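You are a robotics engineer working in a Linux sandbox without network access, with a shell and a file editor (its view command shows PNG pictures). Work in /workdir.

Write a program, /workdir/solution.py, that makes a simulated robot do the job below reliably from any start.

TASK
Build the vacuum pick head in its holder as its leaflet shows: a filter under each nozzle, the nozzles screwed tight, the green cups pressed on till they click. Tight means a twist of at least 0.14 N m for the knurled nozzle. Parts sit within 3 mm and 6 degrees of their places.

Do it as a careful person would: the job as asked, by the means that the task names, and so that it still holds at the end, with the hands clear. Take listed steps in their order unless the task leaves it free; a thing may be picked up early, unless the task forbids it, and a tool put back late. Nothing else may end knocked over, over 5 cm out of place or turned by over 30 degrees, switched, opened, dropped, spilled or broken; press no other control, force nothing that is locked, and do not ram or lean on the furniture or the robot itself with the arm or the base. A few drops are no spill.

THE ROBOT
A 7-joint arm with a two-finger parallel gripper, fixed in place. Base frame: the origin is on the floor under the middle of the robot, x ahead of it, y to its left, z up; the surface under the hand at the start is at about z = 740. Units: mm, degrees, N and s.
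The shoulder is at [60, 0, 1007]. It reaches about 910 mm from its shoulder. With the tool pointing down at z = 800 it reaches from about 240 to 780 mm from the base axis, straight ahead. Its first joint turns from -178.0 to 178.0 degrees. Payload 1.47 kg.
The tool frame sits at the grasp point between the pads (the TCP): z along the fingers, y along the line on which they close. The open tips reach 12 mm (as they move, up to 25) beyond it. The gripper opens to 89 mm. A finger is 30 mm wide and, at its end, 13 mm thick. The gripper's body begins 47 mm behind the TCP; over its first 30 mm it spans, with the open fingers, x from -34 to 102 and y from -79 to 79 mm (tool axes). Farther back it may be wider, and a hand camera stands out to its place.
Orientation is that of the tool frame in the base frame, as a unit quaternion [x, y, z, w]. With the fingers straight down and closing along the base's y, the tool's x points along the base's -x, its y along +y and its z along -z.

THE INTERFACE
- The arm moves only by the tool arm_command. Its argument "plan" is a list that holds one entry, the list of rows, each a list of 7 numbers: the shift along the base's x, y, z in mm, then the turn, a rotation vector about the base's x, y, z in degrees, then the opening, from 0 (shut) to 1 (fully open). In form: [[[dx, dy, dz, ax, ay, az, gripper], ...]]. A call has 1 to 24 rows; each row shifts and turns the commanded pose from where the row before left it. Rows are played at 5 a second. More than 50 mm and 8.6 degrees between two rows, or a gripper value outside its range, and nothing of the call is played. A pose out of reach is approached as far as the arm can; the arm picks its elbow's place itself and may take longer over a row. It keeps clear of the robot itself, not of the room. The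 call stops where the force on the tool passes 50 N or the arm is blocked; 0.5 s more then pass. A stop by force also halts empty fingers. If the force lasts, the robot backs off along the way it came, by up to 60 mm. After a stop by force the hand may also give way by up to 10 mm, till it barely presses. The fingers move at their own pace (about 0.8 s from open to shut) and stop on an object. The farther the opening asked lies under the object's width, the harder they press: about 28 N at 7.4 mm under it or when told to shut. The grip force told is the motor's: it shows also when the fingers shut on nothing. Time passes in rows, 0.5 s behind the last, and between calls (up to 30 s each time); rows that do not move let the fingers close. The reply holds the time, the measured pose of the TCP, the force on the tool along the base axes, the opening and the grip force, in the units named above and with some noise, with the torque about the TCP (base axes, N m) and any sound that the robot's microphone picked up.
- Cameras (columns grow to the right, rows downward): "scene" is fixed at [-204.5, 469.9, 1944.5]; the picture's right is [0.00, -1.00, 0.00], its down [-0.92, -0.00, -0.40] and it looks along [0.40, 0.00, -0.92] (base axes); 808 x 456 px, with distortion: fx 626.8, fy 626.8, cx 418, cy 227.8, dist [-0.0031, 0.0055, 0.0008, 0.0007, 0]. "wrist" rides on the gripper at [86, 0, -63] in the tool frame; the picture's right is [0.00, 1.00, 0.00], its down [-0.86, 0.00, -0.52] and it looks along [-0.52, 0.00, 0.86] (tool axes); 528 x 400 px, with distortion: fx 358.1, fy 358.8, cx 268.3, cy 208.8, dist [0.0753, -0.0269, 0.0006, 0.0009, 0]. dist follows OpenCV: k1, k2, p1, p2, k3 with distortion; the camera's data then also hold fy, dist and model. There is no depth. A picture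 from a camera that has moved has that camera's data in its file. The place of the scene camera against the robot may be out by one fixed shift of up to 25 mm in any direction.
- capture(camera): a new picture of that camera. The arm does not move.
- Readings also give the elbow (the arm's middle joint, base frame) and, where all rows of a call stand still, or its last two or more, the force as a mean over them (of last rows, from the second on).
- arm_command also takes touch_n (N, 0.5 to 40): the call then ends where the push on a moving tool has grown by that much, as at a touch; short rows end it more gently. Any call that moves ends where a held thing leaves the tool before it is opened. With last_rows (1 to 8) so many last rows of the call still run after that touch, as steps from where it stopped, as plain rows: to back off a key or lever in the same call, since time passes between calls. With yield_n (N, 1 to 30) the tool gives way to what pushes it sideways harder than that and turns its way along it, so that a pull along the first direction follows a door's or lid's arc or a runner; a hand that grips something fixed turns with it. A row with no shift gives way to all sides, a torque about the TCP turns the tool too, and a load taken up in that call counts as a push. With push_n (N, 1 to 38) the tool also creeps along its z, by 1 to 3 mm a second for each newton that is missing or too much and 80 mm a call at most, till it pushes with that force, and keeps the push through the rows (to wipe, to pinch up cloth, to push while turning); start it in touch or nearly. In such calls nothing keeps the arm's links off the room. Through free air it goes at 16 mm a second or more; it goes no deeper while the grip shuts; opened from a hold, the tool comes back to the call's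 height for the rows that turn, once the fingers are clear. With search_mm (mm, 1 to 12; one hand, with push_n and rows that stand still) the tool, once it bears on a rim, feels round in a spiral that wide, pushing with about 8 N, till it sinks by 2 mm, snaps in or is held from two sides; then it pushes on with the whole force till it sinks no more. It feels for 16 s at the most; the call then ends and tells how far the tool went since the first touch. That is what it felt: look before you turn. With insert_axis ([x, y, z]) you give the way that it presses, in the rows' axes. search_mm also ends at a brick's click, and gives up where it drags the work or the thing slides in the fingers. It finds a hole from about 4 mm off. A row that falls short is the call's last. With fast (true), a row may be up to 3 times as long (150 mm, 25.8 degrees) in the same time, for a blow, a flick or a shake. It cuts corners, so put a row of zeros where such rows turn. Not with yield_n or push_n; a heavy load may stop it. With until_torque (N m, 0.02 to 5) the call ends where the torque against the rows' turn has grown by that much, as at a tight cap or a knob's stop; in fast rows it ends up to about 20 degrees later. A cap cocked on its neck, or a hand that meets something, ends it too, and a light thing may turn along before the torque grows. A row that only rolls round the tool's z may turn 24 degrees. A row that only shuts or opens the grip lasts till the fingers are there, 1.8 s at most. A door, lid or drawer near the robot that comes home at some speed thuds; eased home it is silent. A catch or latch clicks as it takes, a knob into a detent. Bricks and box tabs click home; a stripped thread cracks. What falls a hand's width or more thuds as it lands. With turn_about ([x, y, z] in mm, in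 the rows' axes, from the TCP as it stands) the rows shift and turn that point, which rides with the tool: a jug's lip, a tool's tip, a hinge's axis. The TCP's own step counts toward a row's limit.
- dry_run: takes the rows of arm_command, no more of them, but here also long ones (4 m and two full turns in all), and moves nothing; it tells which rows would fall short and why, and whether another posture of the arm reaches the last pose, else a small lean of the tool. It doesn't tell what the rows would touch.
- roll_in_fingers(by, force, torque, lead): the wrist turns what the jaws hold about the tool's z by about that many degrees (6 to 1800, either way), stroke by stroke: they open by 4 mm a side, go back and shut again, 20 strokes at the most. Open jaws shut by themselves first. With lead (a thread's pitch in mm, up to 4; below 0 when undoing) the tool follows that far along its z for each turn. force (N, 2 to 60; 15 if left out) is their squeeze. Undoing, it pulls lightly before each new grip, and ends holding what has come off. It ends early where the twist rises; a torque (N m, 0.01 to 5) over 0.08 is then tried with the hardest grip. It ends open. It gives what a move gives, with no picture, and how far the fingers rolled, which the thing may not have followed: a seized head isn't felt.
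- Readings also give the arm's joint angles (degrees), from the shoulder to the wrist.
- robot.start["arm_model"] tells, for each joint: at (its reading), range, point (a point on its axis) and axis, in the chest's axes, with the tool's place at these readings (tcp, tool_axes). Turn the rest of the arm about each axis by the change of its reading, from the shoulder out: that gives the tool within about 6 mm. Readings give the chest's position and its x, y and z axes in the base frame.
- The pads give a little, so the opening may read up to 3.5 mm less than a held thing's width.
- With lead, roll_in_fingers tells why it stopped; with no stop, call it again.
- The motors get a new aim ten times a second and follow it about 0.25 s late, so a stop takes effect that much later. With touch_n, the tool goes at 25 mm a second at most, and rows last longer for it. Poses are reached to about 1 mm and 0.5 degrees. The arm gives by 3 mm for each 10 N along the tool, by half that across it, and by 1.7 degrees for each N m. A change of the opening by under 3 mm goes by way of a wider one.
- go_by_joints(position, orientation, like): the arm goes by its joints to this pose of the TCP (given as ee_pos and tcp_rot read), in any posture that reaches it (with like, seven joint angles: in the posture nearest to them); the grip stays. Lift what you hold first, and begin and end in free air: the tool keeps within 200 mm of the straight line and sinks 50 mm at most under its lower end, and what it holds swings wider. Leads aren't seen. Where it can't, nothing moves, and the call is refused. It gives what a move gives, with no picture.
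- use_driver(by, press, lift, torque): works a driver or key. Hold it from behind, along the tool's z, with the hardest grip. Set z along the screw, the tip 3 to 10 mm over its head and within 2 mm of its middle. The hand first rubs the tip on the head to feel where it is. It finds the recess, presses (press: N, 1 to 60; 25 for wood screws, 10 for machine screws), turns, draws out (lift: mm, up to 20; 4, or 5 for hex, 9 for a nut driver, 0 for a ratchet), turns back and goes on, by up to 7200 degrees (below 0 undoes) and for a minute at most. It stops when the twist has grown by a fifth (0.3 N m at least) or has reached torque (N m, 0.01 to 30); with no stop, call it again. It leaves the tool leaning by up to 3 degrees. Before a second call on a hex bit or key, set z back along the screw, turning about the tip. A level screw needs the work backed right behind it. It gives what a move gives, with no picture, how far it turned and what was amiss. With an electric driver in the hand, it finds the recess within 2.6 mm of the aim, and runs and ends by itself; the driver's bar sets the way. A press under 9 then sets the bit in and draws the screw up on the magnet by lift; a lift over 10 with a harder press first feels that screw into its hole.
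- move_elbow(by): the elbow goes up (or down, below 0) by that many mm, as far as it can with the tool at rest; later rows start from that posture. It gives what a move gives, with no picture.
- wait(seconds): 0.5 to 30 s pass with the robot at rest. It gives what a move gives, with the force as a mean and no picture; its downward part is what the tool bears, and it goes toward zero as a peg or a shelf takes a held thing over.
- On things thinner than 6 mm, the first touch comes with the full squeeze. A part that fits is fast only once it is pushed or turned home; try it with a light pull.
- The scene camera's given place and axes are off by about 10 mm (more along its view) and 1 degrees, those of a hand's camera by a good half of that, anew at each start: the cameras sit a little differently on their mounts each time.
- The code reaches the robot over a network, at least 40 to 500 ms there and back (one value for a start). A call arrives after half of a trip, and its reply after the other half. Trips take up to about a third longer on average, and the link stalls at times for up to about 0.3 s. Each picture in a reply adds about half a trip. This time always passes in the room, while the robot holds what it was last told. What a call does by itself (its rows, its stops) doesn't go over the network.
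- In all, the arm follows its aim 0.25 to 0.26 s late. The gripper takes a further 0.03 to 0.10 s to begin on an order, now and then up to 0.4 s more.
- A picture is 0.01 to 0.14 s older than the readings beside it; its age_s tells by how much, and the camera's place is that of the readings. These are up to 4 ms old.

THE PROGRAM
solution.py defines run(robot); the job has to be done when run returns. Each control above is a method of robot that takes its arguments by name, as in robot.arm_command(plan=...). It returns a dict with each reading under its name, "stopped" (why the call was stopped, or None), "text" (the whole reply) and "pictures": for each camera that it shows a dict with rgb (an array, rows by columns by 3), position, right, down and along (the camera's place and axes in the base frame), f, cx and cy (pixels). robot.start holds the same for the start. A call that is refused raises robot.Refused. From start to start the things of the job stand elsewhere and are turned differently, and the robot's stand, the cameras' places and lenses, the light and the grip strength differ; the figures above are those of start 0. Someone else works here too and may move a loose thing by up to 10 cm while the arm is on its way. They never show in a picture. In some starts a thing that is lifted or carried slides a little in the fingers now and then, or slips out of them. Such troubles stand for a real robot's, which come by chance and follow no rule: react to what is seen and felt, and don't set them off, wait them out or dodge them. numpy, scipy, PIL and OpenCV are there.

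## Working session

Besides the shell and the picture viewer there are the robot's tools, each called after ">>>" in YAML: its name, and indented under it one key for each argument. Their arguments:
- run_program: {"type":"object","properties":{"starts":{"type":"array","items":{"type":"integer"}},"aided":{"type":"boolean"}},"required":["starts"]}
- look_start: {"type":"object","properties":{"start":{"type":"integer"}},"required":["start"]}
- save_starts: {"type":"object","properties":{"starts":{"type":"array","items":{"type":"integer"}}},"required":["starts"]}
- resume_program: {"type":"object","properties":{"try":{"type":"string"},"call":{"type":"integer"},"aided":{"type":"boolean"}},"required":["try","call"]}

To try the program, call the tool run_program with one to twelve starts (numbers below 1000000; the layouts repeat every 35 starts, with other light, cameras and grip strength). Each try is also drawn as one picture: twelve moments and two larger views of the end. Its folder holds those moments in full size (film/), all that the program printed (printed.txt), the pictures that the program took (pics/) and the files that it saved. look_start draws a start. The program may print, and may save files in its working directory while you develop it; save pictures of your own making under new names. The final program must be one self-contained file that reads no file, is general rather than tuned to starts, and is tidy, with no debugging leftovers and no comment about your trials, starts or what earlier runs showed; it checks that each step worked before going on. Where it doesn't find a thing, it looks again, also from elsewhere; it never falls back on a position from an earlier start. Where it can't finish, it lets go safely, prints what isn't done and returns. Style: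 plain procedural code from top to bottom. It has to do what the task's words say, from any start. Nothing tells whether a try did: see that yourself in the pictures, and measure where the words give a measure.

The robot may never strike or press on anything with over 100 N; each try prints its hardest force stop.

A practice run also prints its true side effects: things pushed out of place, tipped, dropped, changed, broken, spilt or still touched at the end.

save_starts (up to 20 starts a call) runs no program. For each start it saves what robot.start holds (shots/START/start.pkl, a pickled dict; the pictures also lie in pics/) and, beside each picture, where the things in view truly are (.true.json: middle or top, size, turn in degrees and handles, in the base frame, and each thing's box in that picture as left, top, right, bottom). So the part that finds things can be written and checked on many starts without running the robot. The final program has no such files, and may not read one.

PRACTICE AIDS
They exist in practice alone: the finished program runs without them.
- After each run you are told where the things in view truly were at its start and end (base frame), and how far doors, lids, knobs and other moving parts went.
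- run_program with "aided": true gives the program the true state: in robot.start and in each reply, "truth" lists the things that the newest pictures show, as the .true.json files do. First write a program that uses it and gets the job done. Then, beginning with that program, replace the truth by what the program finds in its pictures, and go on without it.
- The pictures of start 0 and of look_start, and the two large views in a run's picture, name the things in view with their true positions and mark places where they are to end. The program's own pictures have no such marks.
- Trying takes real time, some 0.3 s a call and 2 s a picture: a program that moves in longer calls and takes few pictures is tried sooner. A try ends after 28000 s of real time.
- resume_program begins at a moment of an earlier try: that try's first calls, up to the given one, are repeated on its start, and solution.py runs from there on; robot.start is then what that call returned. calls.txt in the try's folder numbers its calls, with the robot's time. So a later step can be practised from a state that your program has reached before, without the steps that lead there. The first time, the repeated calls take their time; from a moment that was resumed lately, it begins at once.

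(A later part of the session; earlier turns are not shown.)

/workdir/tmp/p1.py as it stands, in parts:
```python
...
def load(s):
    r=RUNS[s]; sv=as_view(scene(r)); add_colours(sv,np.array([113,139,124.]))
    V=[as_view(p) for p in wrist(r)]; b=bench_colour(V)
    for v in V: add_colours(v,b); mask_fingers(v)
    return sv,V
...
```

View /workdir/tmp/a.png

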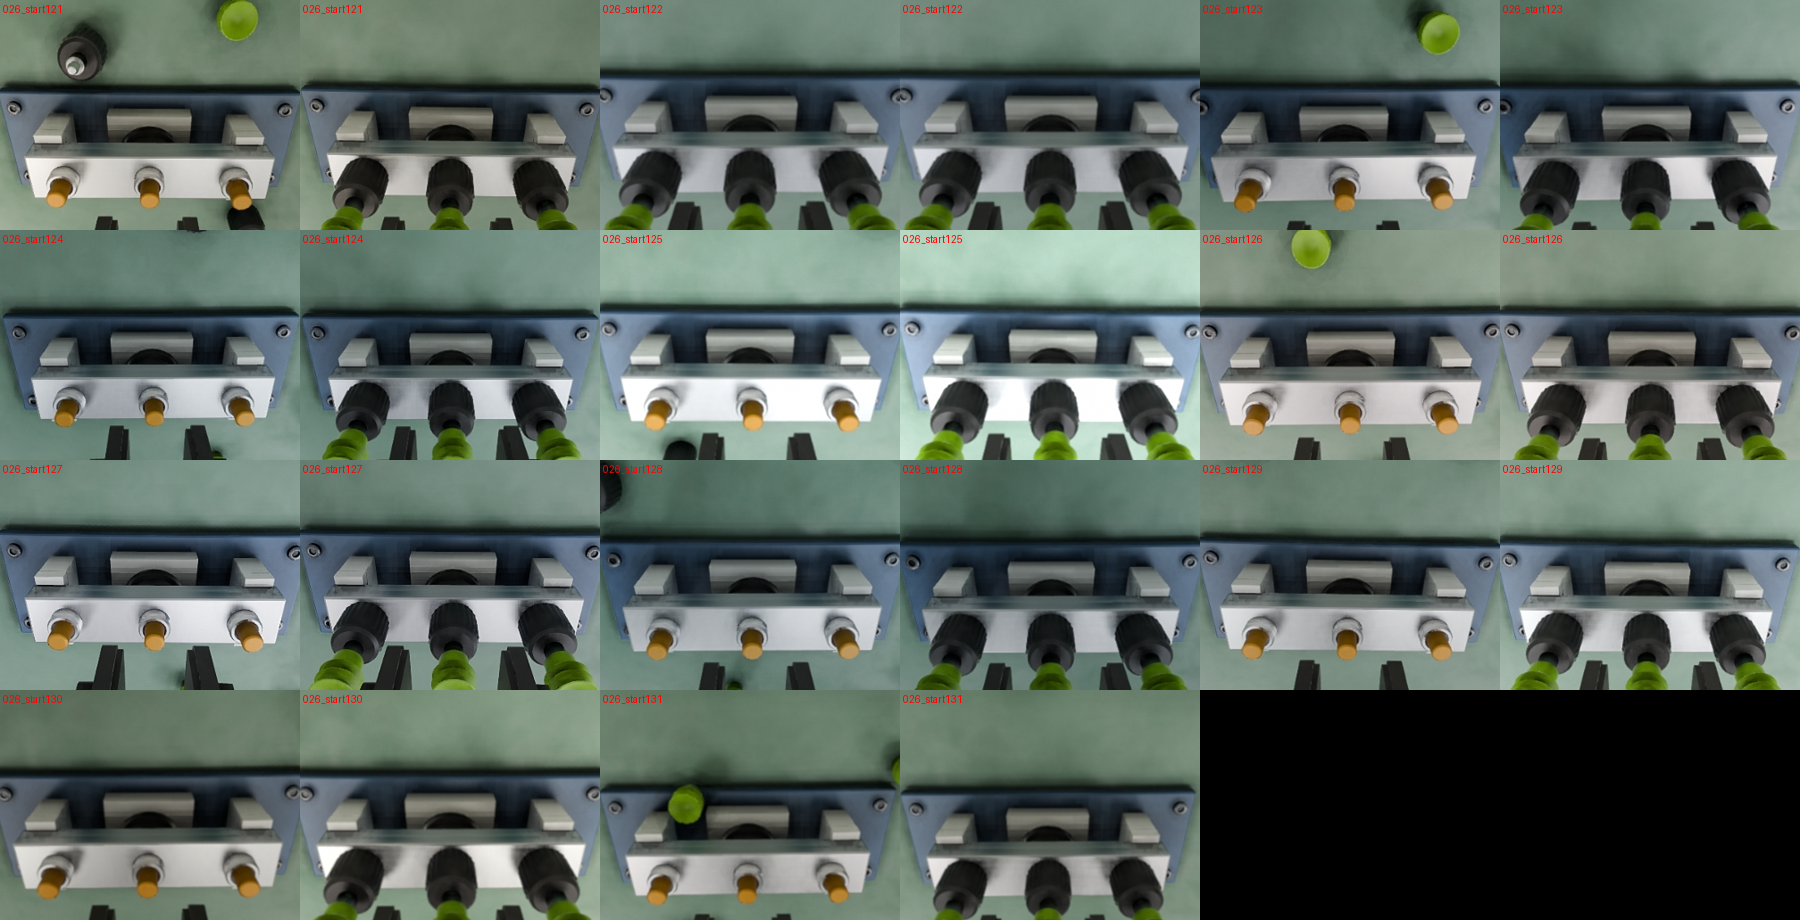

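View /workdir/runs/026_start120/film.png

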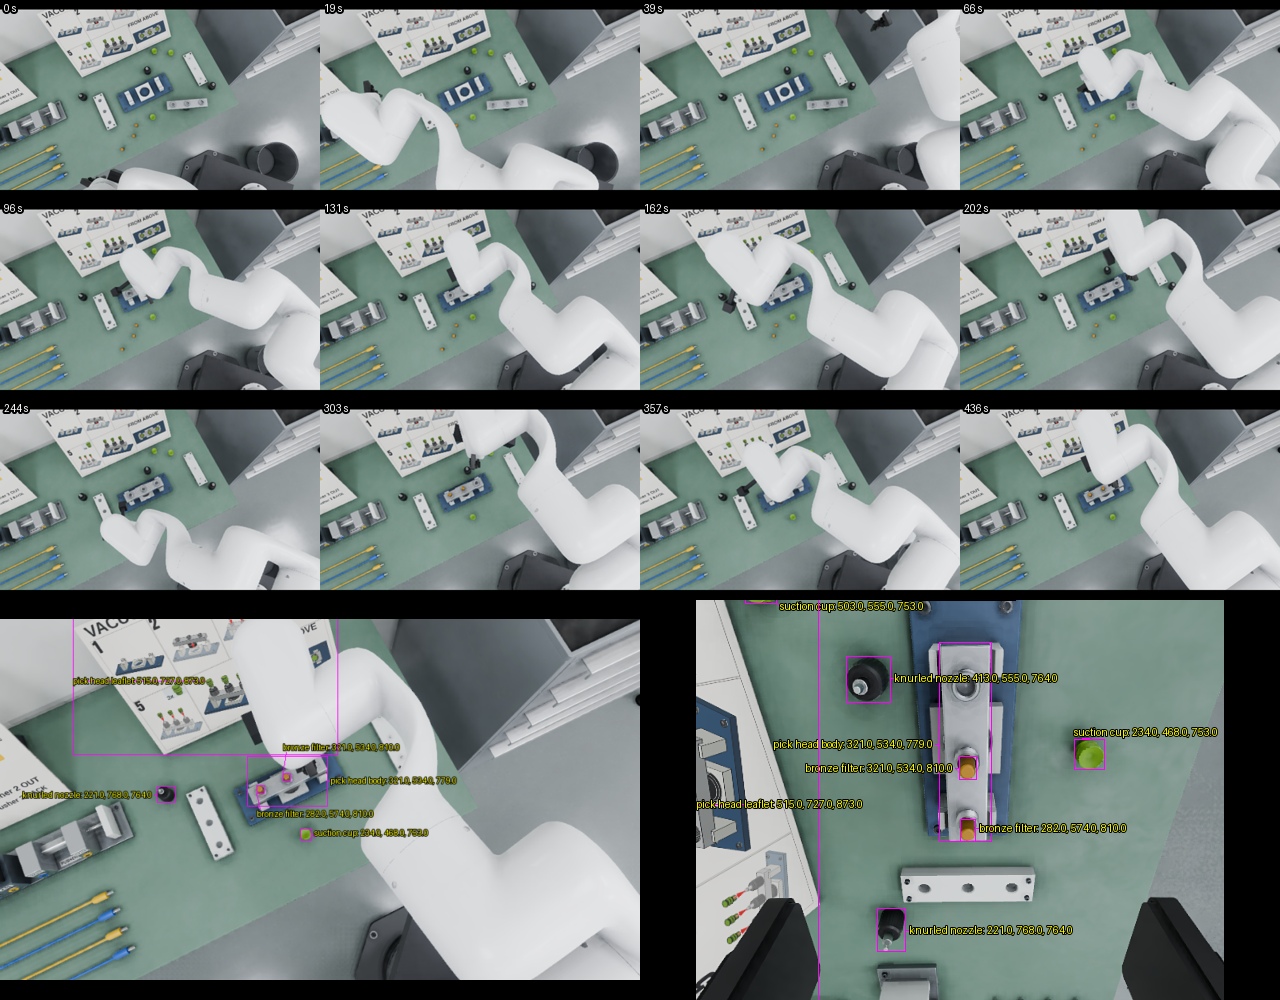

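```bash
cd /workdir && python3 - <<'E'
import glob,json,numpy as np
from PIL import Image
fs=sorted(glob.glob('runs/026_start122/pics/*_wrist.png'),key=lambda f:int(f.split('/')[-1].split('_')[0]))
def pos(f):
    j=json.load(open(f[:-4]+'.json')); j=j['camera'] if isinstance(j.get('camera'),dict) else j
    return np.array(j['position'])
sel=[f for f in fs if np.linalg.norm(pos(f)-pos(fs[-2]))<3]
W=Image.new('RGB',(400*len(sel),303))
for i,f in enumerate(sel): W.paste(Image.open(f).resize((400,303)),(400*i,0))
W.save('tmp/a.png'); print(sel)
E
md5sum solution.py runs/02[456]_start*/solution.py | cut -c1-32 | sort | uniq -c
for p in 'is built' 'Not done' 'slipped' 'could not be taken'; do echo "$p: $(grep -l "$p" runs/02[456]_start*/printed.txt | sed 's/.*start//; s/\/.*//' | sort -n | tr '\n' ' ')"; done; grep -h slipped runs/02[456]_start*/printed.txt | sort | uniq -c
```

```text
['runs/026_start122/pics/086_wrist.png', 'runs/026_start122/pics/250_wrist.png', 'runs/026_start122/pics/317_wrist.png']
     37 5d69a0bed30fd3f4381501cac3b140a2
is built: 96 97 98 99 100 101 102 103 104 105 106 107 108 109 110 111 112 113 114 115 116 117 118 119 121 122 123 124 125 126 127 128 129 130 131 
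Not done: 120 
slipped: 103 106 107 108 119 120 
could not be taken: 96 98 100 104 108 110 112 119 125 130 
      1 A body slipped out of the fingers; looking again.
      3 A filter slipped out of the fingers; looking again.
      2 A nozzle slipped out of the fingers; looking again.
```

View /workdir/tmp/a.png

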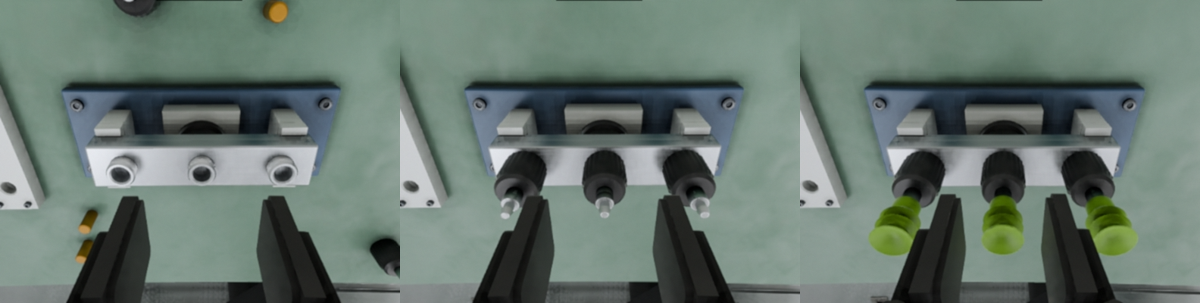

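```bash
cd /workdir && python3 - <<'E'
import glob,json,numpy as np
from PIL import Image,ImageDraw
n=lambda f:int(f.split('/')[-1].split('_')[0])
fs=sorted(glob.glob('runs/026_start122/pics/*_wrist.png'),key=n)
k=[n(f) for f in fs].index(86); sel=fs[k+12:k+18]
def pos(f):
    j=json.load(open(f[:-4]+'.json')); j=j['camera'] if isinstance(j.get('camera'),dict) else j
    return np.array(j['position'])
W=Image.new('RGB',(1200,606))
for i,f in enumerate(sel):
    im=Image.open(f).resize((400,303)); ImageDraw.Draw(im).text((3,3),str(n(f)),fill='red'); W.paste(im,(400*(i%3),303*(i//3))); print(n(f),pos(f).round(1))
print('middle station',pos(fs[-2]).round(1)); W.save('tmp/a.png')
E
```

```text
148 [375.6 529.9 935. ]
155 [376.1 530.1 953.6]
157 [367.7 416.4 970.9]
159 [366.4 580.  971.3]
162 [205.3 578.7 971.1]
168 [304.4 684.3 890.4]
middle station [367.5 581.1 968.2]
```

View /workdir/tmp/a.png

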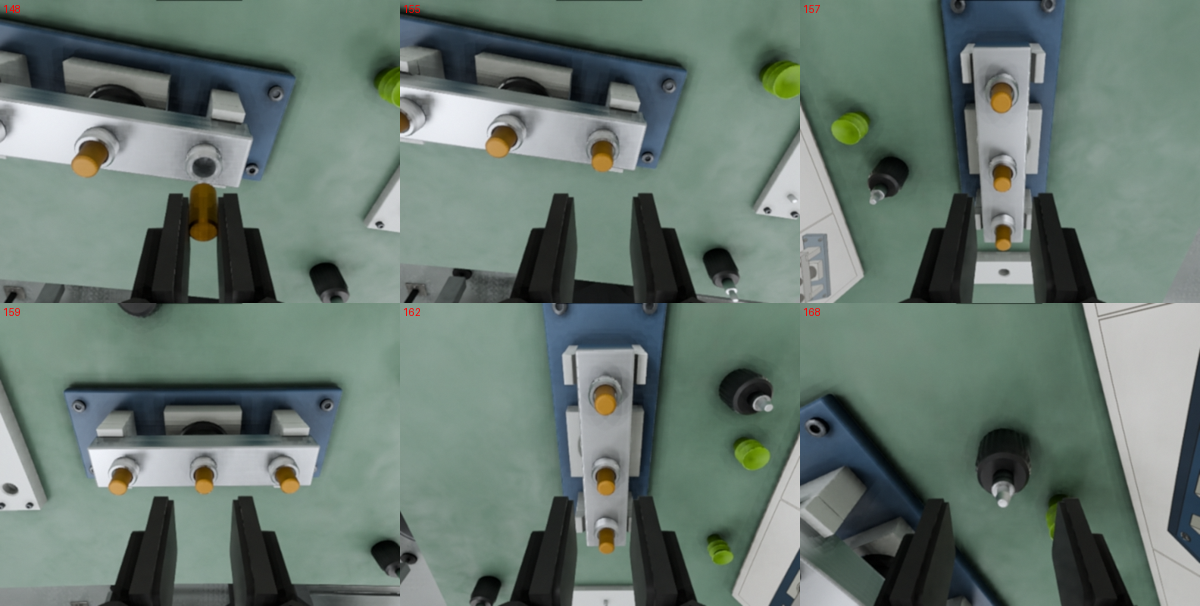

